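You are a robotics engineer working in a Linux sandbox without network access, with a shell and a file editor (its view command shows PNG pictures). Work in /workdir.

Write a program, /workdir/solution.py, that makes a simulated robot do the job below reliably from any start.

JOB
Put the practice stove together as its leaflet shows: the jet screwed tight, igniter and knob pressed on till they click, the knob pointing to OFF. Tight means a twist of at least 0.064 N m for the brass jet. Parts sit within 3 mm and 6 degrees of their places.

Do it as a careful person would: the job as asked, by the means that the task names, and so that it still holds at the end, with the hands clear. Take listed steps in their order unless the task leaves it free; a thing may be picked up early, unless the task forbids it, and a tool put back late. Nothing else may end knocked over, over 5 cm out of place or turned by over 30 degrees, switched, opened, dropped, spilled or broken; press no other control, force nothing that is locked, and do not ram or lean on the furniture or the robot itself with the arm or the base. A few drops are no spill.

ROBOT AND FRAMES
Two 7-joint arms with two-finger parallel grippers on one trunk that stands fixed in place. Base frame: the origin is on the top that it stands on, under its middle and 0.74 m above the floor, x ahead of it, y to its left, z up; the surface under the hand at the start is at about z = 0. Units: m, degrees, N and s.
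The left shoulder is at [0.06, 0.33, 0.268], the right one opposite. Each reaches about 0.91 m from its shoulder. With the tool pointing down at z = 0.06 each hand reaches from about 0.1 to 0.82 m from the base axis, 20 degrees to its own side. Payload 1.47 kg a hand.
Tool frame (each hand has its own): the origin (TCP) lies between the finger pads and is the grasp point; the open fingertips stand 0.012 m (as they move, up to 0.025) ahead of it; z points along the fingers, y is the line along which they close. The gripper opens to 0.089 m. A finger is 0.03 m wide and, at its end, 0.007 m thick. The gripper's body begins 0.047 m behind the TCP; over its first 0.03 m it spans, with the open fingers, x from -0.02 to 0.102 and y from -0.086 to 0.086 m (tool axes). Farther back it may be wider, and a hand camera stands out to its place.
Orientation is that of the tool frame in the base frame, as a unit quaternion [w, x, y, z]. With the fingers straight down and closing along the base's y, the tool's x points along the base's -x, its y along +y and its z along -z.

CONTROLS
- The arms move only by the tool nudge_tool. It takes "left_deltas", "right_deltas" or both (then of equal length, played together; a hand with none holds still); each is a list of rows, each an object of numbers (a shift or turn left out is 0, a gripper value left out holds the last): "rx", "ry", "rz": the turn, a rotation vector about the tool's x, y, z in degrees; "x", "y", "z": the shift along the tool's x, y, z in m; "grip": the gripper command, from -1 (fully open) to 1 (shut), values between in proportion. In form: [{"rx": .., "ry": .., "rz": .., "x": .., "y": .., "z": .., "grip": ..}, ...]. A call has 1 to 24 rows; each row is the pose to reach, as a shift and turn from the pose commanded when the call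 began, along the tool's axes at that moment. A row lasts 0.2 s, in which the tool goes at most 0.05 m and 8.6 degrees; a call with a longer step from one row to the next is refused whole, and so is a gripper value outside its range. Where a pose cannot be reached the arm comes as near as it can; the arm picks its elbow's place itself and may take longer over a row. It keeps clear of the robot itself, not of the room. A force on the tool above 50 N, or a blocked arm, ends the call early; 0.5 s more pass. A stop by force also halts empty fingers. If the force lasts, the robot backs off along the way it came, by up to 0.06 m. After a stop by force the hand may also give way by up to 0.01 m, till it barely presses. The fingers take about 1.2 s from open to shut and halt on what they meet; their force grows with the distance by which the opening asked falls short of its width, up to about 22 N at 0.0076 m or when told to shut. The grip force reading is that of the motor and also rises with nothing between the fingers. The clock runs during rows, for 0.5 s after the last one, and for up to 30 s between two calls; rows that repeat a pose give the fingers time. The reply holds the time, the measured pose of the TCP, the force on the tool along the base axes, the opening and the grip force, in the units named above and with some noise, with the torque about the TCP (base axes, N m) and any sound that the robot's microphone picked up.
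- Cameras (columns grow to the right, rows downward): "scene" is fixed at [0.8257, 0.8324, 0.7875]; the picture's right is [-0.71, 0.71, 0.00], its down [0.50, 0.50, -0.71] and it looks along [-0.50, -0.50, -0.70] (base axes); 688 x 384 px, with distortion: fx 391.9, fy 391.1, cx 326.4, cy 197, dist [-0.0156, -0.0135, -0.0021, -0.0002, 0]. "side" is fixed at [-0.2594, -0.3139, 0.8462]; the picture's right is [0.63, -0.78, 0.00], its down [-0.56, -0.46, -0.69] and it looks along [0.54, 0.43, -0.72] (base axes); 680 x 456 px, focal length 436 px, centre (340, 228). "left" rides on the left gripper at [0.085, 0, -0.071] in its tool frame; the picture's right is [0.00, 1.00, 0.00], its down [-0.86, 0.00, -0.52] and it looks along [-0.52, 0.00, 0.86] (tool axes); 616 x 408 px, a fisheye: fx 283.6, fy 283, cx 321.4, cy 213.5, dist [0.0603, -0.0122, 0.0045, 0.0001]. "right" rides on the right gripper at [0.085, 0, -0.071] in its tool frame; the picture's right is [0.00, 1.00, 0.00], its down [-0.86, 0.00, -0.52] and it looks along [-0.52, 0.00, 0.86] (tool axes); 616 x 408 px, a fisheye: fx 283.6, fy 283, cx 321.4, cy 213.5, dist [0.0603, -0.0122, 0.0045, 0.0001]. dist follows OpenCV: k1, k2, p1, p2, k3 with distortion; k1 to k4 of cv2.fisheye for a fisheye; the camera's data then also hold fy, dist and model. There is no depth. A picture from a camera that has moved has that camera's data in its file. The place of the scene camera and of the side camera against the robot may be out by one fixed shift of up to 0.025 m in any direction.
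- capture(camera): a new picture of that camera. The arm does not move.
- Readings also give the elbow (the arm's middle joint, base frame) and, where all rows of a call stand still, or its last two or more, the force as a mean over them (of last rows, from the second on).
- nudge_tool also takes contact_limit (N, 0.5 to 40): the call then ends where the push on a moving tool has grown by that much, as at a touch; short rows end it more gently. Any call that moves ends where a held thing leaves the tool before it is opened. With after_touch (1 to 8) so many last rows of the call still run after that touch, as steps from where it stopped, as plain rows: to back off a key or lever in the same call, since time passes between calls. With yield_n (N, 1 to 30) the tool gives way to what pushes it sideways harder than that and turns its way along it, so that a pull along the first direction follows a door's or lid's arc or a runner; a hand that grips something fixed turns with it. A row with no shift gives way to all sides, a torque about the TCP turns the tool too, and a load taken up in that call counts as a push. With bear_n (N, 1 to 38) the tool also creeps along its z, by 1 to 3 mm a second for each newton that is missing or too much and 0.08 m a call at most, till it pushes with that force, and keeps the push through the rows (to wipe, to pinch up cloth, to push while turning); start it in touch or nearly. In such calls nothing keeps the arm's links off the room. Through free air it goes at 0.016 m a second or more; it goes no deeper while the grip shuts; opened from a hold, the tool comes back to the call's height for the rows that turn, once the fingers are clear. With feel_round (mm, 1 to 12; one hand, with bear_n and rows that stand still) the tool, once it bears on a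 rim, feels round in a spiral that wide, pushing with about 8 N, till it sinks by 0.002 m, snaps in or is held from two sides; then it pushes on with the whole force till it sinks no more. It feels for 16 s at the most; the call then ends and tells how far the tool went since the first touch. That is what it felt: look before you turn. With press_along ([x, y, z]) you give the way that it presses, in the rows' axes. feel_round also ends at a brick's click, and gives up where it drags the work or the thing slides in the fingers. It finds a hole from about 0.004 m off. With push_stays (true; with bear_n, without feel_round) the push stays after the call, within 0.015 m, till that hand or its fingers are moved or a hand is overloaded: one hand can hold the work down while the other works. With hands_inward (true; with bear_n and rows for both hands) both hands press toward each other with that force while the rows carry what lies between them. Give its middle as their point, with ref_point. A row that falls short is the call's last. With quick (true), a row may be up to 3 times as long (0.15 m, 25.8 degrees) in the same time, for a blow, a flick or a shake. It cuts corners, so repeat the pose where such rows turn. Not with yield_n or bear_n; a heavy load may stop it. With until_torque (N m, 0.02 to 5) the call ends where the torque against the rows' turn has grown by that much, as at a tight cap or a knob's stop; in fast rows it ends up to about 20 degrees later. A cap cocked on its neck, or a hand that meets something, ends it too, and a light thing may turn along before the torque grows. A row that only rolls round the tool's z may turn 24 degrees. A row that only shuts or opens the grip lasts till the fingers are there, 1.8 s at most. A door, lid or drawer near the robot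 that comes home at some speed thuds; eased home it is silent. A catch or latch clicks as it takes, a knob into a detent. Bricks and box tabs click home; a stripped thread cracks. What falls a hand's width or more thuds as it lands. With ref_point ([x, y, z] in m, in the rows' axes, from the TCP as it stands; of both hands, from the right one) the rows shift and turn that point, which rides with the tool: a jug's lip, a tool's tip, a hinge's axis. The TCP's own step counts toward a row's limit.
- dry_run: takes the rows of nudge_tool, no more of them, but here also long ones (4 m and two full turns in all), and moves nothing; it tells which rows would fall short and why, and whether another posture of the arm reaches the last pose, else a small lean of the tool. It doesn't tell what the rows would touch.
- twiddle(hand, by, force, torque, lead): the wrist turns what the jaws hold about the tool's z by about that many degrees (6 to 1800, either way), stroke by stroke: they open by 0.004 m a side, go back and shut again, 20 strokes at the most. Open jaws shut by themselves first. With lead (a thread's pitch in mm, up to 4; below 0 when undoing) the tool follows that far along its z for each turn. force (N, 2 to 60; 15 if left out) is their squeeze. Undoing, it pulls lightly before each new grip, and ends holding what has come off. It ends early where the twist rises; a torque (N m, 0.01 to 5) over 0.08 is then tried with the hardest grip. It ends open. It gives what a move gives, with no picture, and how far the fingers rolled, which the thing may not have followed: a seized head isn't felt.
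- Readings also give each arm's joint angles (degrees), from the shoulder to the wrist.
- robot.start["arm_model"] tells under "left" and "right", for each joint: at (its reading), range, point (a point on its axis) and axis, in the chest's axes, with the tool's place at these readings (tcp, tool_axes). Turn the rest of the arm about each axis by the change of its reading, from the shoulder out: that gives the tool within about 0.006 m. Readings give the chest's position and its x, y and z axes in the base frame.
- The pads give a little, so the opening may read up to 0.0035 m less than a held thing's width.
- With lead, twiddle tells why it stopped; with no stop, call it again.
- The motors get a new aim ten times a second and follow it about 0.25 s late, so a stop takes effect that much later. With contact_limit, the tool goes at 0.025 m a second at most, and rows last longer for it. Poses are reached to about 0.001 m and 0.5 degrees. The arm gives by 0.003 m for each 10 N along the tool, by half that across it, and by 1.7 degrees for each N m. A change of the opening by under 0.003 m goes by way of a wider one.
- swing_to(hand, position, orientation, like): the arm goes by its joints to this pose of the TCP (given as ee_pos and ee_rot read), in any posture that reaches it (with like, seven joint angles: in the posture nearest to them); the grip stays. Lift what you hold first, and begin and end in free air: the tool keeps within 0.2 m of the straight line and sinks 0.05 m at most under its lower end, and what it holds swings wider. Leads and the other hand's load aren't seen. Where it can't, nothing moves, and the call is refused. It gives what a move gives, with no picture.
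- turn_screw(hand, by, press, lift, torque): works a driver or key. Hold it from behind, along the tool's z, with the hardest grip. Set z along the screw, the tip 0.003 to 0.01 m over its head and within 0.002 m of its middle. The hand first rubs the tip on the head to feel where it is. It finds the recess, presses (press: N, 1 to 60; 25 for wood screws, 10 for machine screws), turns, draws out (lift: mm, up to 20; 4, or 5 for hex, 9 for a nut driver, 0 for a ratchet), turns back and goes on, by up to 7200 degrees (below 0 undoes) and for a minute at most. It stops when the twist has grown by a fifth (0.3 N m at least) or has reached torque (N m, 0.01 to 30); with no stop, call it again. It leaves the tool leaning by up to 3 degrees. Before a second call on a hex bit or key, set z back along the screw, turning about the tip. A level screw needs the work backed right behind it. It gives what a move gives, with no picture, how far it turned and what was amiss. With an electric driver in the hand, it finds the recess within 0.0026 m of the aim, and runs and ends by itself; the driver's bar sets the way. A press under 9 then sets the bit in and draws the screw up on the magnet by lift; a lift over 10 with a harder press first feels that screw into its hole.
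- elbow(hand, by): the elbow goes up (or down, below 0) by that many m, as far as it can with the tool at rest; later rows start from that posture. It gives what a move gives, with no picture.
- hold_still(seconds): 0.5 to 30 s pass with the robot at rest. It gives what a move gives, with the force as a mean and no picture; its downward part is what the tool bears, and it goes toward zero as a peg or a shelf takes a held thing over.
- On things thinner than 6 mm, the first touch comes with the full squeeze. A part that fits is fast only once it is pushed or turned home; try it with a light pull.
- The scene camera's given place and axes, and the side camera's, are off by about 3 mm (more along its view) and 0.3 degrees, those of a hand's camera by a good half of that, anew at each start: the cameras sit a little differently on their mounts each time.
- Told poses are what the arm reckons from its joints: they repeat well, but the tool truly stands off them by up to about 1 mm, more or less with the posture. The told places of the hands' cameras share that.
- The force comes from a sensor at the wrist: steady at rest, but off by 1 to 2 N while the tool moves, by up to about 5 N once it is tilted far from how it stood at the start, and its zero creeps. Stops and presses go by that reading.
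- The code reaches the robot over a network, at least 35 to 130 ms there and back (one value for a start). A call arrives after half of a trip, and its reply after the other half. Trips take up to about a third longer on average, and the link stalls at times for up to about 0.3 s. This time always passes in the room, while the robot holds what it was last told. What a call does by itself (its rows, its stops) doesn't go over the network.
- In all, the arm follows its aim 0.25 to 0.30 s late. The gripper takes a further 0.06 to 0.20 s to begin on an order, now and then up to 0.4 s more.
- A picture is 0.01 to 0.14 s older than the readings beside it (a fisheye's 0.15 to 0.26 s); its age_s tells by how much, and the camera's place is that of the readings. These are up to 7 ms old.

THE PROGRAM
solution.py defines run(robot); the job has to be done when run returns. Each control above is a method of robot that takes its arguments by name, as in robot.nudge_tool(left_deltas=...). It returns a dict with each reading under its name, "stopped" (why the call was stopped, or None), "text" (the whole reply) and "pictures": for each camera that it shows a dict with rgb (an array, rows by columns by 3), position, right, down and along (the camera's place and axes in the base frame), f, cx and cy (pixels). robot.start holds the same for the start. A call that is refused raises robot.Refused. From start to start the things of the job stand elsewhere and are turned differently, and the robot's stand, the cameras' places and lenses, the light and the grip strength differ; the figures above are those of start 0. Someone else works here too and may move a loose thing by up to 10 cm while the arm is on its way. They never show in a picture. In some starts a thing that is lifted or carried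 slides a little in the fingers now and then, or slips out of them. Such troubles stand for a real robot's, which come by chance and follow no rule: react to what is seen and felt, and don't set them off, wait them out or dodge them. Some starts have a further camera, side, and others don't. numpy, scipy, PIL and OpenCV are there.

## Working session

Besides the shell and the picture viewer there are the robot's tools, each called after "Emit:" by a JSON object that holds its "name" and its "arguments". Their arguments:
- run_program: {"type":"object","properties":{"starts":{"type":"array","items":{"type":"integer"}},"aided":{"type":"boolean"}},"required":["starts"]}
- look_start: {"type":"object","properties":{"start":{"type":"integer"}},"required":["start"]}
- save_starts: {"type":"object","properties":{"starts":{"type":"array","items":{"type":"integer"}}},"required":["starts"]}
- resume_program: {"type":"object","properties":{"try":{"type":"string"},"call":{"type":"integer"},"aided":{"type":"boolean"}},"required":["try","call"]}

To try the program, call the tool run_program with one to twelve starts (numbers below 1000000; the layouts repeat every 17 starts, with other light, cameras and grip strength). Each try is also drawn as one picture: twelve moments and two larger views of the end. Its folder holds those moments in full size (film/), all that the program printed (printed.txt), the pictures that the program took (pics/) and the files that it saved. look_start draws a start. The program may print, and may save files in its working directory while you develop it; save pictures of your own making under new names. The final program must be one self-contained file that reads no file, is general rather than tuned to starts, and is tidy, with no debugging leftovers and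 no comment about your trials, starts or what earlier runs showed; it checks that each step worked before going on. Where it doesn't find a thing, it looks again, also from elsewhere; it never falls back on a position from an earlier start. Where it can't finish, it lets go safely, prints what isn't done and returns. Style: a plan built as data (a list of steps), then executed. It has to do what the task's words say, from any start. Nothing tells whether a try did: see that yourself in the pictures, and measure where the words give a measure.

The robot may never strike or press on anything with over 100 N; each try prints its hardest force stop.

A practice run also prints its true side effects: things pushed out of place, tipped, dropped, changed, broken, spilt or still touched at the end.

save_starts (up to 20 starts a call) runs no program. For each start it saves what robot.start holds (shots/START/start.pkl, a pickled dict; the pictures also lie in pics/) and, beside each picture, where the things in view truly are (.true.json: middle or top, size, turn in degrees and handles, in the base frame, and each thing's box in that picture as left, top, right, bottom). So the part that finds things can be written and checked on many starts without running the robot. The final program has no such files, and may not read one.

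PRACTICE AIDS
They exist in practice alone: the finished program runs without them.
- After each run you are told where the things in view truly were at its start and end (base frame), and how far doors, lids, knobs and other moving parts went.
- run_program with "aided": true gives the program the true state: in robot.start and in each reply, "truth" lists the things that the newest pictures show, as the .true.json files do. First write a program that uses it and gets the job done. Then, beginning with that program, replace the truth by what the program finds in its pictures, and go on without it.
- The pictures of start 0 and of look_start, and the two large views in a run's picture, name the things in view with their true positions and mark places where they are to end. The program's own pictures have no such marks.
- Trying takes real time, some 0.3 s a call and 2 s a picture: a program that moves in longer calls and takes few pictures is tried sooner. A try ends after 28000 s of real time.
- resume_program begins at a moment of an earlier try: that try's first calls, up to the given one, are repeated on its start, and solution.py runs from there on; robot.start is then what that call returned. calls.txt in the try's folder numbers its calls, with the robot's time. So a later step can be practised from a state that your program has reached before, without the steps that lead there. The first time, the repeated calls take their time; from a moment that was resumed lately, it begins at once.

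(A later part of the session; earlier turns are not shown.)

```bash
cd /workdir; cat src/30_camera.py src/35_search.py
```

```text
# ---------------------------------------------------------------- pictures

CAMERA_MOUNT = frame((0.085, 0, -0.071), np.array([[0, 1, 0], [-0.8555, 0, -0.5178], [-0.5178, 0, 0.8555]]).T)
TABLE_COLOUR = np.array([0.76, 1.0, 0.835])

# Which pixels may belong to a material, from their lightness and their shares of red and of blue against green.
COLOURS = {
    "table": lambda light, red, blue: (red < 0.88) & (blue > 0.66) & (blue < 0.97) & (light > 0.2),
    "brass": lambda light, red, blue: (blue < 0.62) & (red > 0.75) & (red < 1.7) & (light > 0.12),
    "wood": lambda light, red, blue: (red > 1.11) & (red < 1.7) & (blue > 0.5) & (blue < 0.85),
    "red": lambda light, red, blue: red > 1.5,
    "black": lambda light, red, blue: (red > 0.88) & (red < 1.2) & (blue > 0.8) & (light < 0.62) | (light < 0.2),
    "grey": lambda light, red, blue: (red > 0.88) & (red < 1.12) & (blue > 0.8) | (light < 0.2),
    "white": lambda light, red, blue: (red > 0.88) & (red < 1.12) & (blue > 0.8) & (light > 0.55),
    "pale": lambda light, red, blue: (red > 0.9) & (red < 1.15) & (blue > 0.72) & (light > 0.9),
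    "lightest": lambda light, red, blue: (red > 0.95) & (light > 0.6),
}
# Weights of red, green and blue that make a thing stand out against what lies round it.
TONES = {"dark": (-0.33, -0.34, -0.33), "light": (0.33, 0.34, 0.33), "brass": (1.0, 0.0, -1.0),
         "red": (1.0, -1.0, 0.0), "not green": (1.5, -2.5, 1.0)}


def camera_aimed(target, distance, yaw, pitch):
    """The tool pose whose camera looks at a point from this distance."""
    pose = tool_pose((0, 0, 0), yaw, pitch)
    return moved(pose, target - apply(pose @ CAMERA_MOUNT, (0, 0, distance)))


def finger_shape(opening):
    """Convex pieces that hold the two fingers, in the tool frame."""
    tip, side = fingertip(opening), opening / 2
    knuckle = np.interp(opening, (0, 0.045, 0.089), (0.044, 0.064, 0.078))
    pieces = [box((-0.015, 0.015), (side, side + 0.007), (tip - 0.05, tip)),
              box((-0.016, 0.016), (side + 0.002, side + 0.0135), (tip - 0.05, tip - 0.016)),
              np.vstack([box((-0.014, 0.014), (side + 0.003, side + 0.018), (tip - 0.06, tip - 0.04)),
                         box((-0.008, 0.012), (knuckle + 0.008,), (-0.075, -0.042))])]
    return pieces + [piece * (1, -1, 1) for piece in pieces]


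class View:
    """One picture of a hand's fisheye camera, with its colours set against the table's."""

    def __init__(self, picture, arm):
        self.arm = arm
        axes = np.array([picture["right"], picture["down"], picture["along"]]).T
        self.told = frame(picture["position"], Rotation.from_matrix(axes).as_matrix())
        self.tool, self.opening = arm.pose, arm.opening
        self.robot_balls = [each.chain.balls(each.posture[None], HAND_BALLS if each is not arm else NO_BALLS)
                            for each in arm.rig.arms]
        self.focal, self.centre = np.array([picture["f"], picture["fy"]]), np.array([picture["cx"], picture["cy"]])
        self.bend = np.array([picture["dist"][3], 0, picture["dist"][2], 0, picture["dist"][1], 0,
                              picture["dist"][0], 0, 1, 0])
        rgb = picture["rgb"].astype(np.float32)
        self.size = rgb.shape[:2]
        sample = rgb[::4, ::4].reshape(-1, 3)
        green = sample[(sample[:, 0] < 0.9 * sample[:, 1]) & (sample[:, 2] < 0.92 * sample[:, 1]) & (sample[:, 1] > 30)]
        if len(green) > 1500 or arm.balance is None:
            arm.balance = TABLE_COLOUR / np.median(green if len(green) else sample, axis=0)
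        self.rgb = rgb * arm.balance.astype(np.float32)
        self.masks = {}

    @property
    def pose(self):
        return self.told @ self.arm.mount_error

    def pixels(self, points):
        """Where points of the camera's frame appear."""
        across = norm(points[..., :2], axis=-1, keepdims=True) + 1e-12
        angle = np.minimum(np.arctan2(across, points[..., 2:]), 1.7)
        return self.centre + self.focal * points[..., :2] / across * np.polyval(self.bend, angle)

    def project(self, points):
        return self.pixels(apply(inv(self.pose), points))

    def rays(self, pixels):
        """Directions in the base frame."""
        flat = (pixels - self.centre) / self.focal
        radius = norm(flat, axis=-1, keepdims=True) + 1e-12
        angles = np.linspace(0, 1.7, 300)
        angle = np.interp(radius, np.polyval(self.bend, angles), angles)
        return np.concatenate([flat / radius * np.sin(angle), np.cos(angle)], -1) @ self.pose[:3, :3].T

    def read(self, mask, pixels, outside=False):
        """The mask's values at these pixels."""
        column, row = np.rint(pixels[..., 0]).astype(int), np.rint(pixels[..., 1]).astype(int)
        inside = (column >= 0) & (row >= 0) & (column < self.size[1]) & (row < self.size[0])
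        return np.where(inside, mask[row * inside, column * inside], outside)

    def colour(self, name):
        if name.startswith("not "):
            return ~self.colour(name[4:])
        if name not in self.masks:
            red, green, blue = cv2.split(cv2.GaussianBlur(self.rgb, (0, 0), 0.8) + 0.01)
            self.masks[name] = COLOURS[name](green, red / green, blue / green)
        return self.masks[name]

    def shows(self, depth, points, pixels):
        """Which of the points (in the camera's frame) nothing hides at these pixels."""
        return self.read(depth, pixels, 0) > norm(points, axis=-1) - 0.005

    def tints(self, colour, points, depth):
        """For those of the points that are in view, whether they show this colour."""
        points = apply(inv(self.pose), points)
        pixels = self.pixels(points)
        return self.read(self.colour(colour), pixels[self.shows(depth, points, pixels)])

    def outline(self, points, spacing):
        """Even samples round a convex body given in the camera's frame, as weights of its corners."""
        ahead = (points / norm(points, axis=1, keepdims=True)).mean(0)
        across = np.cross(ahead, (0, 1, 0.01))
        flat = points @ np.c_[across, np.cross(ahead, across)] / np.maximum(points @ ahead, 1e-4)[:, None]
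        first = cv2.convexHull(flat.astype(np.float32), returnPoints=False)[:, 0]
        second = np.roll(first, -1)
        lengths = norm(self.pixels(points[second]) - self.pixels(points[first]), axis=1) + 1e-9
        ends = np.cumsum(lengths)
        along = np.linspace(0, ends[-1], max(24, int(ends[-1] / spacing)), endpoint=False)
        side = np.searchsorted(ends, along, side="right")
        return first[side], second[side], 1 - (ends[side] - along)[:, None] / lengths[side, None]

    def polygon(self, points, pose):
        points = apply(inv(self.pose) @ pose, points)
        first, second, share = self.outline(points, 2)
        return self.pixels(points[first] * (1 - share) + points[second] * share)

    def fill(self, bodies, pose, grow=0):
        """The pixels that convex bodies cover."""
        mask = np.zeros(self.size, np.uint8)
        for body in bodies:
            cv2.fillPoly(mask, [np.rint(self.polygon(body, pose) * 8).astype(np.int32)], 1, shift=3)
        if grow:
            mask = cv2.dilate(mask, cv2.getStructuringElement(cv2.MORPH_ELLIPSE, (2 * grow + 1, 2 * grow + 1)))
        return mask.astype(bool)

    def blind(self):
        """The pixels that show the gripper or the lens's dark border."""
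        row, column = np.indices(self.size)
        border = (np.hypot(column - self.centre[0], row - self.centre[1]) > 318) | (row > 378)
        return border | self.fill(finger_shape(self.opening), self.tool, 2 if self.arm.calibrated else 8)

    def depth(self, solids=(), masked=False):
        """How far each pixel sees before it meets the robot or one of the solids; 0 where it is blind or masked."""
        row, column = np.indices(self.size)[:, 1::3, 1::3]
        rays, eye = self.rays(np.stack([column, row], -1)).astype(np.float32), self.pose[:3, 3]
        depth = np.full(row.shape, 9.0)
        for solid in [*TRUNK, *solids]:
            start, way = apply(inv(solid.pose), eye), rays @ solid.pose[:3, :3] + 1e-12
            half = np.add(solid.half, (0.003, 0.003, 0))
            near, far = np.sort([(-half - start) / way, (half - start) / way], axis=0)
            near = np.maximum(near.max(-1), 0)
            depth = np.minimum(depth, np.where(near < far.min(-1), near, 9))
        for (centres,), radii in self.robot_balls:
            for centre, radius in zip(centres - eye, radii):
                along = rays @ centre
                hit = along > np.sqrt(max(centre @ centre - radius ** 2, 0))
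                depth[hit] = np.minimum(depth[hit], along[hit] - radius)
        depth = cv2.resize(depth.astype(np.float32), self.size[::-1], interpolation=cv2.INTER_NEAREST)
        return depth * ~(self.blind() | masked)

    def edges(self, pixels, normals, tone, reach):
        """How far out along each normal the strongest edge lies, and its strength."""
        steps = np.arange(-reach - 1, reach + 1.01, 0.25)
        profile = 0
        for aside in (-0.7, 0, 0.7):
            spots = ((pixels + aside * normals[:, ::-1] * (1, -1))[:, None]
                     + steps[:, None] * normals[:, None]).astype(np.float32)
            profile = profile + cv2.remap(self.rgb, spots[..., 0], spots[..., 1], cv2.INTER_CUBIC) / 3
        slope = 4 * ndimage.gaussian_filter1d(profile, 2.5, axis=1, order=1, mode="nearest")[:, 3:-3]
        slope = norm(slope, axis=2) / 1.7 if tone == "any" else -slope @ TONES[tone]
        before, peak, after = slope[:, :-2], slope[:, 1:-1], slope[:, 2:]
        best = (np.arange(len(slope)), np.where((peak >= before) & (peak >= after), peak, 0).argmax(1))
        before, peak, after = before[best], peak[best], after[best]
        offset = 0.125 * np.clip((before - after) / np.minimum(before - 2 * peak + after, -1e-9), -2, 2)
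        return steps[4:-4][best[1]] + offset, peak * (peak >= before) * (peak >= after)


# ---------------------------------------------------------------- fitting shapes to pictures

@dataclass
class Piece:
    """A convex piece of a thing; its outline is an edge in the picture where no solid piece covers it.

    A key piece is one that tells the thing's turn."""
    points: np.ndarray
    tone: str = None
    solid: bool = True
    lowest: float = -1.0
    key: bool = False


@dataclass
class Fit:
    """A pose, the share of the outline that the pictures support, the samples in view, and the key pieces' share."""
    pose: np.ndarray
    support: float
    count: int
    key_support: float


def nudged(change):
    return frame(change[:3], spin(change[3:6]))


def edge_samples(view, pieces, seen_as, depth, reach):
    """Points on the pieces' outlines (in their own frame), with their normals and their edges in the picture."""
    pose = view.pose @ seen_as
    covers = [cv2.erode(view.fill([piece.points], pose).astype(np.uint8), None).astype(bool)
              if piece.solid and len(pieces) > 1 else None for piece in pieces]
    found = [(np.zeros((0, 3)), np.zeros((0, 2)), np.zeros((0, 2)), np.zeros(0), np.zeros(0, bool))]
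    for piece in pieces:
        corners = apply(seen_as, piece.points)
        if piece.tone is None or corners[:, 2].min() < 0.01:
            continue
        first, second, share = view.outline(corners, 2.5)
        points = piece.points[first] * (1 - share) + piece.points[second] * share
        pixels = view.pixels(apply(seen_as, points))
        normals = view.pixels(apply(seen_as, points + 0.01 * (piece.points[second] - piece.points[first]))) - pixels
        normals = normals[:, ::-1] * (1, -1) / (norm(normals, axis=1, keepdims=True) + 1e-12)
        normals *= np.sign(((pixels - pixels.mean(0)) * normals).sum())
        keep = points[:, 2] > piece.lowest
        for beside in (pixels + 2 * normals, pixels - normals):
            keep &= view.shows(depth, apply(seen_as, points), beside)
        for other, cover in zip(pieces, covers):
            if piece.solid and cover is not None and other is not piece:
                keep &= ~view.read(cover, pixels + 2 * normals)
        if keep.any():
            offset, strength = view.edges(pixels[keep], normals[keep], piece.tone, reach)
            found.append((points[keep], normals[keep], pixels[keep] + offset[:, None] * normals[keep], strength,
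                          np.full(len(offset), piece.key)))
    return [np.concatenate(column) for column in zip(*found)]


def solve_outlines(views, depths, pieces, seen_as, spread, reach):
    """The changes that lay the pieces' outlines on the pictures' edges, and how well they then fit.

    seen_as(changes) gives the thing's pose in each camera's frame; spread is how large each change is likely to be."""
    spread, scaled = np.r_[spread, 0.3], np.zeros(len(spread) + 1)
    for reach in (*np.geomspace(reach, 2, 4), 2):
        samples = [edge_samples(view, pieces, pose, depth, reach)
                   for view, pose, depth in zip(views, seen_as(scaled * spread), depths)]
        trust = np.clip(np.concatenate([sample[3] for sample in samples]) / 0.03 - 0.5, 0, 1)

        def misses(trial):
            return np.concatenate([((view.pixels(apply(pose, points)) - edge) * normals).sum(1) + trial[-1] * spread[-1]
                                   for view, pose, (points, normals, edge, *_)
                                   in zip(views, seen_as(trial * spread), samples)])

        miss = misses(scaled)
        slope = np.array([misses(scaled + 0.01 * unit) - miss for unit in np.eye(len(scaled))]).T / 0.01
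        step = np.zeros(len(scaled))
        for width in np.geomspace(reach, 0.2 * reach, 10):
            weight = trust / (1 + ((miss + slope @ step) / width) ** 2)
            step = -np.linalg.solve(slope.T @ (slope * weight[:, None]) + np.eye(len(scaled)),
                                    slope.T @ (weight * miss) + scaled)
        scaled += step
    fitting = (np.abs(misses(scaled)) < 0.8) & (trust > 0.3)
    keys = fitting[np.concatenate([sample[4] for sample in samples])]
    return (scaled * spread)[:-1], fitting.sum() / max(len(fitting), 1), len(fitting), (keys.sum() + 1) / (len(keys) + 2)


def fit(views, depths, pieces, pose, spread, reach=6, about=None):
    """Refines a thing's pose. spread holds the likely shifts (m) and turns (degrees) in the frame about, or its own."""
    about = pose if about is None else about

    def changed(change):
        return about @ nudged(change) @ inv(about) @ pose

    change, *quality = solve_outlines(
        views, depths, pieces, lambda change: [inv(view.pose) @ changed(change) for view in views], spread, reach)
    return Fit(changed(change), *quality)


# ---------------------------------------------------------------- searching pictures

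class Overhead:
    """Pictures laid together as maps of a stretch of the table, at any height."""

    def __init__(self, views, depths, middle, half, cell):
        self.views, self.depths, self.cell = views, depths, cell
        xs, ys = (centre + np.arange(-size, size, cell) for centre, size in zip(middle, half))
        self.grid = np.stack(np.meshgrid(xs, ys, 0, indexing="ij"), -1)[:, :, 0].astype(np.float32)
        self.levels = {}

    def tally(self, level):
        """How well the views show each cell at this level, and their votes for each colour."""
        seen, votes = 0, dict.fromkeys(COLOURS, 0)
        for view, depth in zip(self.views, self.depths):
            points = apply(inv(view.pose), self.grid + level * self.cell * UP).astype(np.float32)
            pixels = view.pixels(points).astype(np.float32)
            weight = (0.5 / norm(points, axis=-1)) ** 4 * view.shows(depth, points, pixels)
            seen = seen + weight
            for colour in votes:
                votes[colour] += weight * cv2.remap(view.colour(colour).astype(np.float32), pixels, None, cv2.INTER_LINEAR)
        return seen, votes

    def layer(self, colour, level):
        """How surely each cell has this colour; a cell that no view shows gets a low guess."""
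        if level not in self.levels:
            self.levels[level] = self.tally(level)
        seen, votes = self.levels[level]
        return ((seen - votes[colour[4:]] if colour.startswith("not ") else votes[colour]) + 0.003) / (seen + 0.01)

    def best(self, spots, yaws, allowed=True, height=0.0):
        """The likeliest place of a thing whose spots show these colours, as (score, pose)."""
        (rows, columns), layers, found = self.grid.shape[:2], {}, []
        for yaw in yaws:
            score = 1
            for colour, points in spots:
                total = np.zeros((rows, columns), np.float32)
                for row, column, level in np.rint(apply(upright(z=height, yaw=yaw), points) / self.cell).astype(int):
                    if (colour, level) not in layers:
                        layers[colour, level] = self.layer(colour, level)
                    part = layers[colour, level][max(row, 0):max(rows + row, 0), max(column, 0):max(columns + column, 0)]
                    total[max(-row, 0):, max(-column, 0):][:part.shape[0], :part.shape[1]] += part[:rows, :columns]
                score = score * total / len(points)
            score = cv2.GaussianBlur(score, (0, 0), 1) * allowed
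            cell = np.unravel_index(score.argmax(), score.shape)
            found.append((score[cell], upright(*self.grid[cell][:2], height, yaw)))
        return max(found, key=lambda each: each[0])

    def tumble(self, colour, inside, outside, allowed, relief):
        """The likeliest poses of a thing that rests any way up on the relief, as (score, pose).

        A swarm of guesses climbs to them."""
        middle, chance = inside.mean(0), np.random.default_rng(0)
        points = (np.r_[inside, outside] - middle).astype(np.float32)
        size = norm(np.ptp(inside, axis=0)) + 0.015
        levels = np.arange((relief.max() + size) // self.cell + 1)
        votes = np.pad(np.stack([self.layer(colour, level) * allowed for level in levels], -1), 1)
        aloft = np.pad(self.cell * levels - relief[..., None], 1, mode="edge").astype(np.float32)
        corner = self.grid[0, 0] - self.cell

        def score(turns, places):
            cells = (points @ turns.as_matrix().transpose(0, 2, 1) + (places - corner)[:, None]) / self.cell
            cells = tuple(np.clip(np.rint(cells).astype(int), 0, np.array(votes.shape) - 1).T)
            found, resting = votes[cells], np.clip(2 - aloft[cells][:len(inside)].min(0) / 0.015, 0, 1)
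            return (found[:len(inside)] ** 2).mean(0) * (1 - found[len(inside):] ** 4).mean(0) * resting

        odds = (votes * (aloft < size)).ravel().astype(float) ** 8 + 1e-30
        anchors = np.c_[np.unravel_index(chance.choice(odds.size, 12000, p=odds / odds.sum()), votes.shape)]
        turns = Rotation.from_quat(chance.normal(size=(len(anchors), 4)))
        places = corner + anchors * self.cell - turns.apply(points[chance.integers(len(inside), size=len(anchors))])
        keep = np.argsort(-score(turns, places))[:150]
        for stride in np.geomspace(1, 0.08, 24):
            parents = np.repeat(keep, 30)
            noise = stride * chance.normal(size=(len(parents), 6)) * (np.arange(len(parents)) % 30 > 0)[:, None]
            turns = Rotation.from_rotvec(25 * noise[:, 3:], degrees=True) * turns[parents]
            places = places[parents] + 0.15 * np.ptp(inside, axis=0).max() * noise[:, :3]
            scores = score(turns, places)
            keep = scores.reshape(-1, 30).argmax(1) + np.arange(0, len(scores), 30)
        return [(scores[each], frame(places[each], turns[each].as_matrix()) @ frame(-middle))
                for each in keep[np.argsort(-scores[keep])]]
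```

```bash
cd /workdir; cat src/40_motion.py src/50_things.py
```

```text
# ---------------------------------------------------------------- moving the arms

SELF_MARGIN = 0.018
JOINT_WEIGHTS = np.array([1, 1.5, 1, 1, 0.7, 0.7, 0.2])
NO_BALLS = np.zeros((0, 4))
LOWER_ARM = np.flatnonzero(ARM_BALLS[:, 0] <= 2)
FIRST_MOVING = np.flatnonzero(ARM_BALLS[:, 0] >= 2)[0]
FIRST_OUTER = np.flatnonzero(ARM_BALLS[:, 0] >= 5)[0]


class Trouble(Exception):
    """Something went wrong that another attempt may mend."""


class Refusal(Trouble):
    """The robot does not take a call."""


class Dropped(Trouble):
    """The held part has left the fingers, with the tool at about this pose."""

    def __init__(self, tool):
        super().__init__("it slipped out of the fingers")
        self.tool = tool


class Missing(Trouble):
    """The part does not lie as it was thought to."""


class Hopeless(Exception):
    """The job cannot be finished."""


def shortest_way(nodes, tolls, passable):
    """The cheapest chain of passable steps from the first posture to the second."""
    lengths = (norm((nodes[:, None] - nodes) * JOINT_WEIGHTS, axis=2) + 4) * (tolls[:, None] + tolls)
    checked = set()
    while True:
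        distance, before = dijkstra(lengths, indices=0, return_predecessors=True)
        if not np.isfinite(distance[1]):
            return None
        path = [1]
        while path[0] != 0:
            path.insert(0, before[path[0]])
        for a, b in set(zip(path, path[1:])) - checked:
            checked.add((a, b))
            if not passable(nodes[a], nodes[b]):
                lengths[a, b] = lengths[b, a] = np.inf
        if np.isfinite(lengths[path[:-1], path[1:]]).all():
            return list(nodes[path[1:]])


def grow_together(ends, limits, passable):
    """Grows random trees of postures from both ends; returns the branches on which they meet."""
    chance, trees = np.random.default_rng(0), [[[end]] for end in ends]

    def extend(tree, aim, strides):
        branch = tree[np.argmin(norm((np.array([each[-1] for each in tree]) - aim) * JOINT_WEIGHTS, axis=1))]
        for _ in range(strides):
            node = branch[-1] + (aim - branch[-1]) * min(1, 15 / (norm((aim - branch[-1]) * JOINT_WEIGHTS) + 1e-9))
            if np.allclose(branch[-1], aim) or not passable(branch[-1], node):
                break
            branch = branch + [node]
            tree.append(branch)
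        return branch

    for _ in range(500):
        trees.sort(key=len)
        middle = ends[0] + chance.uniform() * (ends[1] - ends[0])
        first = extend(trees[0], np.clip(middle + chance.normal(0, 45, 7), *limits.T), 3)
        second = extend(trees[1], first[-1], 40)
        if np.allclose(first[-1], second[-1]):
            return np.array(first + second[:-1])
    return np.zeros((0, 7))


class Rig:
    """The robot, its newest readings and the things that its arms must keep clear of."""

    def __init__(self, robot):
        self.robot = robot
        self.now = dict(robot.start)
        self.solids, self.heard = {}, ""
        self.arms = [Arm(self, "left"), Arm(self, "right")]

    def call(self, control, **arguments):
        try:
            reply = getattr(self.robot, control)(**arguments)
        except self.robot.Refused as refusal:
            raise Refusal(f"{control} was refused: {refusal}") from refusal
        self.now.update(reply)
        self.heard += "".join(line for line in reply["text"].splitlines() if line.startswith("heard"))
        return reply

    def obstacles(self, without=()):
        return [solid for name, group in self.solids.items() if name not in without for solid in group]


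class Arm:
    def __init__(self, rig, name):
        self.rig, self.name = rig, name
        self.chain = Chain(rig.robot.start, name)
        self.mount_error, self.calibrated, self.balance = np.eye(4), False, None
        self.load, self.held_width, self.checked_at = NO_BALLS, None, self.pose
        self.side = np.sign(self.chain.shoulder[1])
        self.rest = np.array([-35.0, -35, 0, 135, 0, 80, -90])

    def reading(self, name):
        return np.array(self.rig.now[f"{self.name}_{name}"], float)

    @property
    def other(self):
        return next(arm for arm in self.rig.arms if arm is not self)

    @property
    def posture(self):
        return self.reading("joint angles")

    @property
    def opening(self):
        return float(np.clip(self.reading("opening"), 0, FULL_OPENING))

    @property
    def pose(self):
        return frame(self.reading("ee_pos"), Rotation.from_quat(np.roll(self.reading("ee_rot"), -1)).as_matrix())

    def tool_balls(self):
        return np.vstack([hand_balls(self.opening), self.load])

    def take(self, load):
        """Notes that the fingers now hold a load, given as balls in the tool frame, or nothing."""
        self.load, self.held_width = (NO_BALLS, None) if load is None else (load, self.opening)

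    def clearance(self, postures, tool_balls, obstacles, other_posture=None):
        """For each posture, the least gap to the obstacles and, beyond the margin it keeps, to the robot itself."""
        centres, radii = self.chain.balls(postures, tool_balls)
        others, other_radii = self.other.chain.balls(
            np.array([self.other.posture if other_posture is None else other_posture]), self.other.tool_balls())

        def between(first, first_radii, second, second_radii):
            squares = ((first ** 2).sum(-1)[:, :, None] + (second ** 2).sum(-1)[:, None]
                       - 2 * first @ second.transpose(0, 2, 1))
            return (np.sqrt(np.maximum(squares, 0)) - first_radii[:, None] - second_radii).min((1, 2))

        moving, moving_radii = centres[:, FIRST_MOVING:], radii[FIRST_MOVING:]
        own = [between(moving, moving_radii, others, other_radii),
               between(centres[:, FIRST_OUTER:], radii[FIRST_OUTER:], centres[:, LOWER_ARM], radii[LOWER_ARM]),
               *((solid.distance(moving) - moving_radii).min(1) for solid in TRUNK)]
        fingers = 0.03 * (moving_radii < 0.009)
        return np.min([2 * (np.min(own, axis=0) - SELF_MARGIN), (moving[..., 2] - moving_radii + fingers).min(1),
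                       *((solid.distance(moving) - moving_radii).min(1) for solid in obstacles)], axis=0)

    def awkwardness(self, postures):
        """Plain postures, with the elbow up and no joint near its limit, cost least."""
        near_limit = np.maximum(0, 1 - self.chain.play(postures) / 8) + np.maximum(0, np.abs(postures[:, 6]) - 135) / 25
        return (np.abs(postures[:, 2]) / 80 + np.abs(postures[:, 4]) / 120 + near_limit
                + np.maximum(0, 55 - postures[:, 3]) / 30 + np.maximum(0, postures[:, 3] - 166) / 6)

    def options(self, poses, tool_balls, obstacles, back_off=0.0, wrist=None):
        """Clear postures for the poses, best first, as (cost, index of the pose, posture).

        With back_off, the way up from the pose must be clear as well; the posture is that of its upper end.
        With wrist, the sixth joint has to bend to that side."""
        centres = np.array([apply(pose, tool_balls[:, :3]) for pose in poses])
        gaps = np.array([centres[..., 2], *(solid.distance(centres) for solid in TRUNK + obstacles)])
        gaps = (gaps - tool_balls[:, 3]).min((0, 2))
        if gaps.max() < 0.002:
            return []
        postures, index = self.chain.postures_for(np.array(poses)[gaps >= 0.002])
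        index = np.flatnonzero(gaps >= 0.002)[index]
        if wrist is not None:
            keep = postures[:, 5] * wrist > 0
            postures, index = postures[keep], index[keep]
        gap, cost = np.full(len(index), np.inf), np.zeros(len(index))
        for rise in np.linspace(0, back_off, 1 + int(np.ceil(back_off / 0.04))):
            if not len(index):
                return []
            raised = np.array([moved(poses[number], rise * UP) for number in index])
            postures, good = self.chain.solve(raised, postures, rounds=6)
            gap = np.minimum(gap, self.clearance(postures, tool_balls, obstacles, self.other.rest))
            cost = np.maximum(cost, self.awkwardness(postures))
            good &= gap > 0.002
            postures, index, gap, cost = postures[good], index[good], gap[good], cost[good]
        cost += 3 * np.maximum(0, 1 - gap / 0.025) ** 2
        return [(cost[number], index[number], postures[number]) for number in np.argsort(cost)]

    def detours(self, start, goal):
        """Postures worth passing through: along the way at several heights, and round the shoulder higher up."""
        low, high = sorted(self.chain.pose(end)[2, 3] for end in (start, goal))
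        poses, seeds = [], []
        for share, pull in [*itertools.product((0, 1), (0, -0.4)), *itertools.product((0.25, 0.5, 0.75), (0, 0.3))]:
            seed = start + share * (goal - start)
            pose = self.chain.pose(seed)
            pose[:2, 3] += pull * (self.chain.shoulder[:2] - pose[:2, 3])
            for height in (low, high, high + 0.05, high + 0.12, high + 0.22):
                poses.append(frame((*pose[:2, 3], height), pose[:3, :3]))
                seeds.append(seed)
        raised, good = self.chain.solve(np.array(poses), seeds, rounds=12)
        ring = [(bearing, lean, 0, bend, 0, 180 - lean - bend, end[6]) if end[5] > 0 else
                (bearing, lean, 0, bend, 165 * np.sign(end[4]), lean + bend - 180, end[6])
                for bearing in np.linspace(start[0], goal[0], 3) for lean, bend in ((-45, 140), (-15, 110))
                for end in (start, goal)]
        return np.vstack([raised[good], ring])

    def route(self, start, goal, balls, obstacles, other_posture=None, low=False):
        """A short clear way by the joints to a posture, as a list of postures; None if none is found."""
        ends = np.array([start, goal])
        room = self.clearance(ends, balls, obstacles, other_posture) - 0.002

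        def clear(postures):
            """Close to its ends the way may be as tight as these are."""
            away = norm(self.chain.points_at(postures)[:, None] - self.chain.points_at(ends), axis=2)
            needed = np.minimum(margin, (room + slope * away).min(1))
            return self.clearance(postures, balls, obstacles, other_posture) >= needed

        def passable(first, second):
            return clear(np.linspace(first, second, 3 + int(np.abs(first - second).max() / 2.5))).all()

        nodes = self.detours(*ends)
        for margin, slope, sought in ((0.025, 0.15, False), (0.014, 0.08, False), (0.012, 0.05, True)):
            if sought:
                nodes = grow_together(ends, self.chain.limits + (6, -6), passable)
            between = np.vstack([ends, nodes[clear(nodes)]]) if len(nodes) else ends
            heights = self.chain.points_at(between)[:, 2] if low else np.ones(len(between))
            way = shortest_way(between, 0.05 + heights, passable)
            if way:
                return way
        return None

    def check(self, reply):
        way, self.checked_at = (self.pose - self.checked_at)[:3, 3], self.pose
        if self.held_width is not None and ("left the tool" in (reply["stopped"] or "")
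                                            or self.opening < min(0.5 * self.held_width, self.held_width - 0.001)):
            raise Dropped(moved(self.pose, -way / 2))
        return reply

    def travel(self, goal):
        """Goes to a posture through free air; False if no way is found."""
        if np.abs(self.posture - goal).max() < 1.5 and apart(self.pose, self.chain.pose(goal)) < 0.001:
            return True
        way = self.route(self.posture, goal, self.tool_balls(), self.rig.obstacles(), low=len(self.load))
        if way is None:
            return False
        for node in way:
            start = self.posture
            stride = (15, 15, 15, 15, 30, 30, 60) if len(self.load) else (45, 45, 45, 45, 45, 45, 360)
            shares = list(np.linspace(0, 1, 2 + int((np.abs(node - start) / stride).max()))[1:])
            if start[5] * node[5] < 0:
                shares.append(start[5] / (start[5] - node[5]))
            for share in sorted(shares):
                posture = start + share * (node - start)
                pose = self.chain.pose(posture)
                try:
                    reply = self.rig.call("swing_to", hand=self.name, position=pose[:3, 3].tolist(),
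                                          orientation=np.roll(Rotation.from_matrix(pose[:3, :3]).as_quat(), 1).tolist(),
                                          like=posture.tolist())
                except Refusal:
                    return False
                if self.check(reply)["stopped"]:
                    raise Trouble(f"the {self.name} arm was stopped on its way: {reply['stopped']}")
        return True

    def park(self):
        if np.abs(self.posture - self.rest).max() > 5 and not self.travel(self.rest):
            raise Trouble(f"the {self.name} arm finds no way to its rest")

    def go_to_any(self, poses):
        """Goes to the handiest of the poses; returns it, or None."""
        self.other.park()
        wrist = None if self.held_width is None else self.posture[5]
        options = self.options(poses, self.tool_balls(), self.rig.obstacles(), wrist=wrist)
        options.sort(key=lambda option: option[0] + np.abs(option[2] - self.posture).max() / 150)
        for _, number, posture in options[:8]:
            if self.travel(posture):
                return poses[number]
        return None

    def rows_to(self, pose, step):
        change = inv(self.pose) @ pose
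        change = np.r_[change[:3, 3], unspin(change[:3, :3])]
        count = int(np.ceil(max(norm(change[:3]) / step, norm(change[3:]) / 8, 0.01)))
        count = min(count, 24)
        return [dict(zip(("x", "y", "z", "rx", "ry", "rz"), (change * row / count).tolist()))
                for row in range(1, count + 1)]

    def nudge(self, rows, **how):
        return self.check(self.rig.call("nudge_tool", **{f"{self.name}_deltas": rows}, **how))

    def move(self, pose, step=0.02, **how):
        """Moves the tool in a straight line; True if it met something."""
        return bool(self.nudge(self.rows_to(pose, step), **how)["stopped"])

    def approach(self, pose):
        """Comes down to a grip, at the last along the fingers, and stops at a touch."""
        if norm(pose[:2, 2]) < 0.1 or not self.move(drawn_back(pose), 0.005, contact_limit=4):
            self.move(pose, 0.005, contact_limit=4)

    def withdraw(self, rise):
        if norm(self.pose[:2, 2]) > 0.1:
            self.move(drawn_back(self.pose), 0.01)
        self.move(moved(self.pose, rise * UP), 0.01)

    def settle(self, pose):
        """Moves to a pose nearby as exactly as the arm can."""
        for _ in range(3):
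            self.move(pose)
            miss = inv(self.pose) @ pose
            if norm(miss[:3, 3]) < 0.00025 and norm(unspin(miss[:3, :3])) < 0.3:
                return
        if norm(miss[:3, 3]) > 0.002:
            raise Trouble(f"the {self.name} arm does not reach its aim")

    def set_opening(self, opening):
        if abs(self.opening - opening) > 0.001:
            self.nudge([{"grip": float(np.clip(1 - 2 * opening / FULL_OPENING, -1, 1))}])

    def look(self):
        self.check(self.rig.call("hold_still", seconds=0.5))
        return View(self.rig.call("capture", camera=self.name)["pictures"][self.name], self)


# ---------------------------------------------------------------- the things (shapes in mm)

MM = 0.001


def turned(*profile, tone=None, **how):
    return Piece(MM * lathe(*profile, count=48), tone, **how)


def rim(radius, height, tone):
    return turned((radius, height), tone=tone, solid=False)


def slab(xs, ys, zs, tone=None, **how):
    return Piece(MM * box(xs, ys, zs), tone, **how)


def prism(corners, ys, tone=None, **how):
    """A flat piece with these (x, z) corners."""
    return Piece(MM * np.array([(x, y, z) for x, z in corners for y in ys], float), tone, **how)


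def placed(pose, pieces):
    return [replace(piece, points=apply(pose, piece.points)) for piece in pieces]


def border(points, margin, height, count=20):
    """Even spots round the outline that the points have from above."""
    grown = (points[:, None, :2] + circle(margin, 0, count=16)[:, :2]).reshape(-1, 2)
    hull = cv2.convexHull(grown.astype(np.float32))[:, 0]
    hull = np.vstack([hull, hull[:1]])
    ends = np.r_[0, np.cumsum(norm(np.diff(hull, axis=0), axis=1))]
    along = np.linspace(0, ends[-1], count, endpoint=False)
    return np.c_[np.interp(along, ends, hull[:, 0]), np.interp(along, ends, hull[:, 1]), np.full(count, height)]


@dataclass
class Fixture:
    """A thing that stays where it is: the colours that spots on it show, its outlines, and the room it takes."""
    name: str
    spots: list
    pieces: list
    blocks: list

    def solids(self, pose):
        return [Solid.block(pose @ place, *(MM * np.array(extent))) for place, extent in self.blocks]


# The stove's frame lies under the burner's middle; x runs from the spindle toward the OFF mark.
STOVE_HEIGHT = 0.07
STOVE_TOP = ((-112, 112), (-196, 112))
SOCKETS = [upright(yaw=45 + 90 * number) @ upright(0.112, z=STOVE_HEIGHT, yaw=180) for number in range(4)]
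STOVE = Fixture(
    "stove",
    [("pale", MM * box((-100, -35, 35, 100), (-185, -120, -30, 30, 102), (70,))),
     ("black", np.array([apply(socket, (0, 0, 0.016)) for socket in SOCKETS])),
     ("not pale", border(MM * box(*STOVE_TOP, (0,)), 0.02, 0.05, 30))],
    [*(placed(socket, [slab((-14.35, 14.35), (-8.35, 8.35), (0, 23.4), "dark", lowest=0.074)])[0] for socket in SOCKETS),
     Piece(MM * np.array([(21.5, -150, 70), (29, -146, 70), (29, -154, 70)]), "red")],
    [(upright(), (*STOVE_TOP, (0, 70))), (upright(), ((-9, 9), (-224, -196), (20, 50))),
     *((socket, ((-14.4, 14.4), (-8.4, 8.4), (0, 23.4))) for socket in SOCKETS)])

# The leaflet's frame lies under the middle of its lower edge; it leans back along x.
LEAFLET_LEAN = frame(rotation=spin((0, 27, 0)))
LEAFLET = Fixture(
    "leaflet",
    [("pale", apply(LEAFLET_LEAN, MM * box((0,), np.linspace(-200, 200, 6), (10, 100, 200, 288)))),
     ("not table", MM * np.r_[box((8,), np.linspace(-202, 202, 8), (0,)), box((70, 130, 185), (-202, 202), (0,))]),
     ("table", MM * box((-8,), np.linspace(-200, 200, 8), (0,))),
     ("table", MM * box((0, 30, 60), (-220, 220), (0,)))],
    placed(LEAFLET_LEAN, [slab((0,), (-210, 210), (0, 297), "light")]),
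    [(LEAFLET_LEAN, ((0, 6), (-210, 210), (0, 297))), (upright(), ((0, 193), (-210, 210), (0, 4))),
     (upright(), ((100, 193), (-210, 210), (0, 200)))])

# Spots near the edge of the stove's top, where a level hand can stand a part up.
LEDGES = MM * np.r_[box((-88, 88), (-172, -125, 0), (70,)), box((-45, 45), (-172,), (70,)), [(0, 88, 70)]]

# The holder's x runs along the prongs' arms.
SLOTS = [frame((-0.025, y, 0.008), spin((0, 2, 0))) for y in (-0.075, -0.025, 0.025, 0.075)]
HOLDER = Fixture(
    "prong holder",
    [("wood", MM * np.r_[box((0, 35), (-93, -50, 0, 50, 93), (8,)), box((-24,), (-93, -50, 0, 50, 93), (32,))]),
     ("not wood", border(MM * box((-45, 45), (-100, 100), (0,)), 0.012, 0.012))],
    [], [(upright(), ((-45, 45), (-100, 100), (0, 6))), (upright(), ((-45, -5), (-100, 100), (0, 34)))])


@dataclass
class Hold:
    """The pads hold a part where it has this width: out from its axis by reach, with the fingertips at the
    height tips and the tool turned by one of the turns.

    A hold from the side has a pitch, goes deeper by depth, and may stop the part short of its seat."""
    width: float
    tips: float
    reach: float = 0.0
    turns: tuple = (0,)
    pitch: float = 0.0
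    depth: float = 0.0
    short: float = 0.0


@dataclass(eq=False)
class Part:
    """A loose part, in a frame at the middle of its foot.

    core holds points inside its material, bulk the drums (radius, height) and blocks that it fills, and bore the
    radius of its hole. It looks the same after a turn by symmetry degrees (0 if it is round); marks show its turn.
    The first of its holds serves to mount it, the last to fetch it out of a tight place, and its side_holds to
    take it where it has fallen over. rests are the ways it lies on a level top."""
    colour: str
    pieces: list
    core: np.ndarray
    bulk: list
    holds: list
    side_holds: list = field(default_factory=list)
    rests: list = field(default_factory=lambda: [upright()])
    bore: float = 0.0
    symmetry: int = 0
    marks: list = field(default_factory=list)

    @property
    def corners(self):
        return np.vstack([piece.points for piece in self.pieces])

    @property
    def middle(self):
        return (self.corners.min(0) + self.corners.max(0)) / 2

    @property
    def radius(self):
        return norm(self.corners - self.middle, axis=1).max()

    @property
    def alike(self):
        return [upright(yaw=yaw) for yaw in range(0, 360, self.symmetry or 30)]

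    def settled(self, pose):
        """Of the poses that look like this one, the one whose x points down the most."""
        yaw = np.degrees(np.arctan2(-pose[2, 1], -pose[2, 0])) if tilt_of(pose) > 10 else 0
        return pose @ upright(yaw=self.symmetry * round(yaw / self.symmetry) if self.symmetry else yaw)

    def yaws(self, rest, step):
        """The turns about the upright in which the resting part looks different."""
        return np.arange(0, 360 if tilt_of(rest) > 10 else self.symmetry or 1, step)

    def spots(self, rest, ground):
        """The colours that show on and round the part as it rests."""
        corners = apply(rest, self.corners)
        height = np.ptp(corners[:, 2])
        margin = min(0.004 + 0.25 * height, 0.013)
        around = border(corners, margin, apply(rest, self.core)[:, 2].mean())
        if self.bore:
            around = np.r_[around, apply(rest, circle(self.bore - margin, height / 2, count=8))]
        return [(self.colour, apply(rest, self.core)), (ground, around),
                *((colour or ground, apply(rest, points)) for colour, points in self.marks)]

    def shell(self):
        """Points a little outside the part."""
        points = self.middle + (self.radius + 0.008) * np.random.default_rng(0).uniform(-1, 1, (6000, 3))
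        gap = np.min([solid.distance(points) for solid in self.solids(upright())], axis=0)
        hole = circle(self.bore - 0.008, self.middle[2], count=8 if self.bore else 0)
        return np.r_[points[(gap > 0.004) & (gap < 0.008)][:36], hole]

    def solids(self, pose):
        return [(Solid.drum if len(each) == 2 else Solid.block)(pose, *(MM * np.array(each))) for each in self.bulk]

    def balls(self, tool):
        """Balls round the part in the frame of the tool that holds it."""
        points = np.unique(np.round(np.r_[self.corners, self.core] / 0.012) * 0.012, axis=0)
        return np.c_[apply(inv(tool), points), np.full(len(points), 0.009)]

    def grips(self, holds, leans=(0,)):
        """Each hold with the tool's pose in the part's frame. A leaning tool holds near the pads' lower corner."""
        grips = []
        for hold, lean in itertools.product(holds, leans):
            aside = 0.0 if self.bore else np.clip(lean / 15, -1, 1) * 0.008
            tips = hold.tips + (FINGER_HALF_WIDTH - abs(aside)) * abs(np.sin(np.radians(lean)))
            back = frame((aside, 0, hold.depth - fingertip(hold.width)))
            grips += [(hold, alike @ tool_pose((hold.reach, 0, tips), turn, hold.pitch + lean) @ back)
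                      for alike in self.alike for turn in hold.turns]
        return grips


def on_its_side(radius, middle):
    return frame((-middle, 0, radius), spin((0, 90, 0)))


ANY_TURN = tuple(range(0, 360, 15))
ACROSS = (90, -90)
IGNITER = Part("white", [turned((6.5, 0), (6.5, 11.4), (3.3, 27.9), tone="any"), turned((1, 27), (1, 34))],
               MM * lathe((3, 3), (3, 9), (2, 15), (0, 23), count=4), [(6.5, 34)],
               [Hold(0.013, 0.005), Hold(0.013, 0.005, turns=(0, 15))], [Hold(0.013, 0.0185, pitch=90, depth=0.0045)],
               [upright(), on_its_side(0.0065, 0.012)])
JET = Part("brass",
           [Piece(MM * np.r_[apply(upright(yaw=30), lathe((8, 0), (8, 10.6), count=6)), lathe((3.1, 16))], "any"),
            rim(3.1, 16, "light")],
           MM * lathe((4, 4), (3, 10), count=6), [(8, 16)],
           [Hold(0.014, 0.003, turns=(90,)), Hold(0.015, 0.003, turns=(0, 15, 30, 45))],
           [Hold(0.015, 0.0185, pitch=90, depth=0.005)], [upright(), on_its_side(0.007, 0.007)], symmetry=60)
DRIP_RING = Part("not table",
                 [rim(88.5, 13.2, "any"), rim(86.3, 13.2, "dark"), rim(65.8, 3.1, "dark"), turned((86, 0), solid=False)],
                 MM * lathe((72, 5), (83, 10), count=16), [(88.5, 13.2)], [Hold(0.003, 0.006, 0.087, ACROSS)], bore=0.066)
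CUP = Part("grey",
           [turned((43.7, 0), (43.7, 23.6)), rim(43.7, 23.6, "any"), rim(36.3, 23.6, "any"), rim(13.9, 35.5, "any"),
            rim(9.5, 35.5, "dark"), slab((40, 57.6), (8.3, 11.7), (0, 11.8), "any", key=True),
            slab((40, 57.6), (-11.7, -8.3), (0, 11.8), "any", key=True)],
           MM * lathe((40, 21), (25, 12), count=12), [(43.7, 23.6), (14, 35.5), ((40, 57.6), (-12, 12), (0, 12))],
           [Hold(0.0275, 0.018, turns=ANY_TURN[::2]), Hold(0.0275, 0.018, turns=ANY_TURN)], symmetry=360,
           marks=[("grey", MM * box((50, 53, 56), (-10, 10), (10,))),
                  (None, MM * box((53, 57), (-19, 0, 19), (10,)))])
FLAME_RING = Part("brass", [rim(45.8, 17.2, "any"), rim(30.2, 17.2, "any"), turned((35, 0), (45.8, 6), solid=False)],
                  MM * lathe((34, 13), (42, 13), count=12), [(45.8, 17.2)], [Hold(0.019, 0.009, 0.0365, ACROSS)], bore=0.03)
COVER = Part("black",
             [turned((48.2, 5.8), (48.2, 9.5), tone="any"), rim(25.2, 9.7, "any"), turned((29, 0), solid=False)],
             MM * lathe((30, 8), (44, 8), count=12), [(48.2, 9.7)], [Hold(0.028, 0.005, 0.034, ACROSS)], bore=0.025)
CROWN = Part("brass", [turned((19.8, 0), (19.8, 22), tone="any"), rim(19.8, 22, "any"), rim(12.2, 22, "any")],
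             MM * lathe((16, 12), (16, 19), count=10), [(19.8, 22)], [Hold(0.04, 0.014), Hold(0.04, 0.012, turns=(0, 15))],
             [Hold(0.04, 0.021, pitch=90, depth=0.01)], [upright(), on_its_side(0.0198, 0.011)])
CAP = Part("black", [turned((21.5, 5.7), (21.5, 10.5), (10, 13), tone="dark"), turned((11, 0), solid=False)],
           MM * lathe((8, 8), (17, 8), count=10), [(21.5, 13)], [Hold(0.043, 0.004), Hold(0.043, 0.004, turns=(0, 15))])
PRONG = Part("black",
             [prism([(-10, 0), (10, 0), (10, 73.3), (-4, 73.3), (-10, 66.6)], (-5, 5), "dark"),
              prism([(0, 50.8), (72.4, 66.9), (72.4, 73.3), (0, 73.3)], (-5, 5), "dark")],
             MM * np.r_[box((-5, 5), (0,), (5, 39, 52, 65)), box(np.linspace(16, 70, 6), (0,), (69.5,))],
             [((-10, 10), (-5, 5), (0, 73.3)), ((0, 72.4), (-5, 5), (51, 73.3))],
             [Hold(0.01, 0.045, 0.008, (0, 180))],
             [Hold(0.02, 0.0228, 0, ACROSS, -45, -0.0086), Hold(0.02, 0.0288, 0, ACROSS, -60, -0.0035, 0.004),
              Hold(0.02, 0.0288, 0, ACROSS, 60, -0.0035, 0.004), Hold(0.02, 0.033, 0, ACROSS, 90, 0.0045, 0.008)],
             [frame((-0.02, side * 0.05, 0.005), spin((side * 90, 0, 0))) for side in (1, -1)], symmetry=360)
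KNOB = Part("red",
            [turned((18.9, 0), (18.9, 7.9), tone="red"),
             prism([(-17.7, 6), (17.7, 6), (17.7, 24.4), (15.5, 26.9), (-15.5, 26.9), (-17.7, 24.4)], (-5.9, 5.9), "red"),
             slab((2.7, 15.9), (-1.7, 1.7), (26.9,), "light", solid=False, key=True)],
            MM * np.r_[circle(14, 5, count=10), box((-14, -7), (-3, 3), (24,))], [(18.9, 26.9)],
            [Hold(0.013, 0.013, turns=(0, 180)), Hold(0.0378, 0.002, turns=ANY_TURN)],
            [Hold(0.0378, 0.0185, 0, ANY_TURN, 90, 0.008)], symmetry=360,
            marks=[("lightest", MM * box((6, 10, 14), (0,), (27,)))])
```

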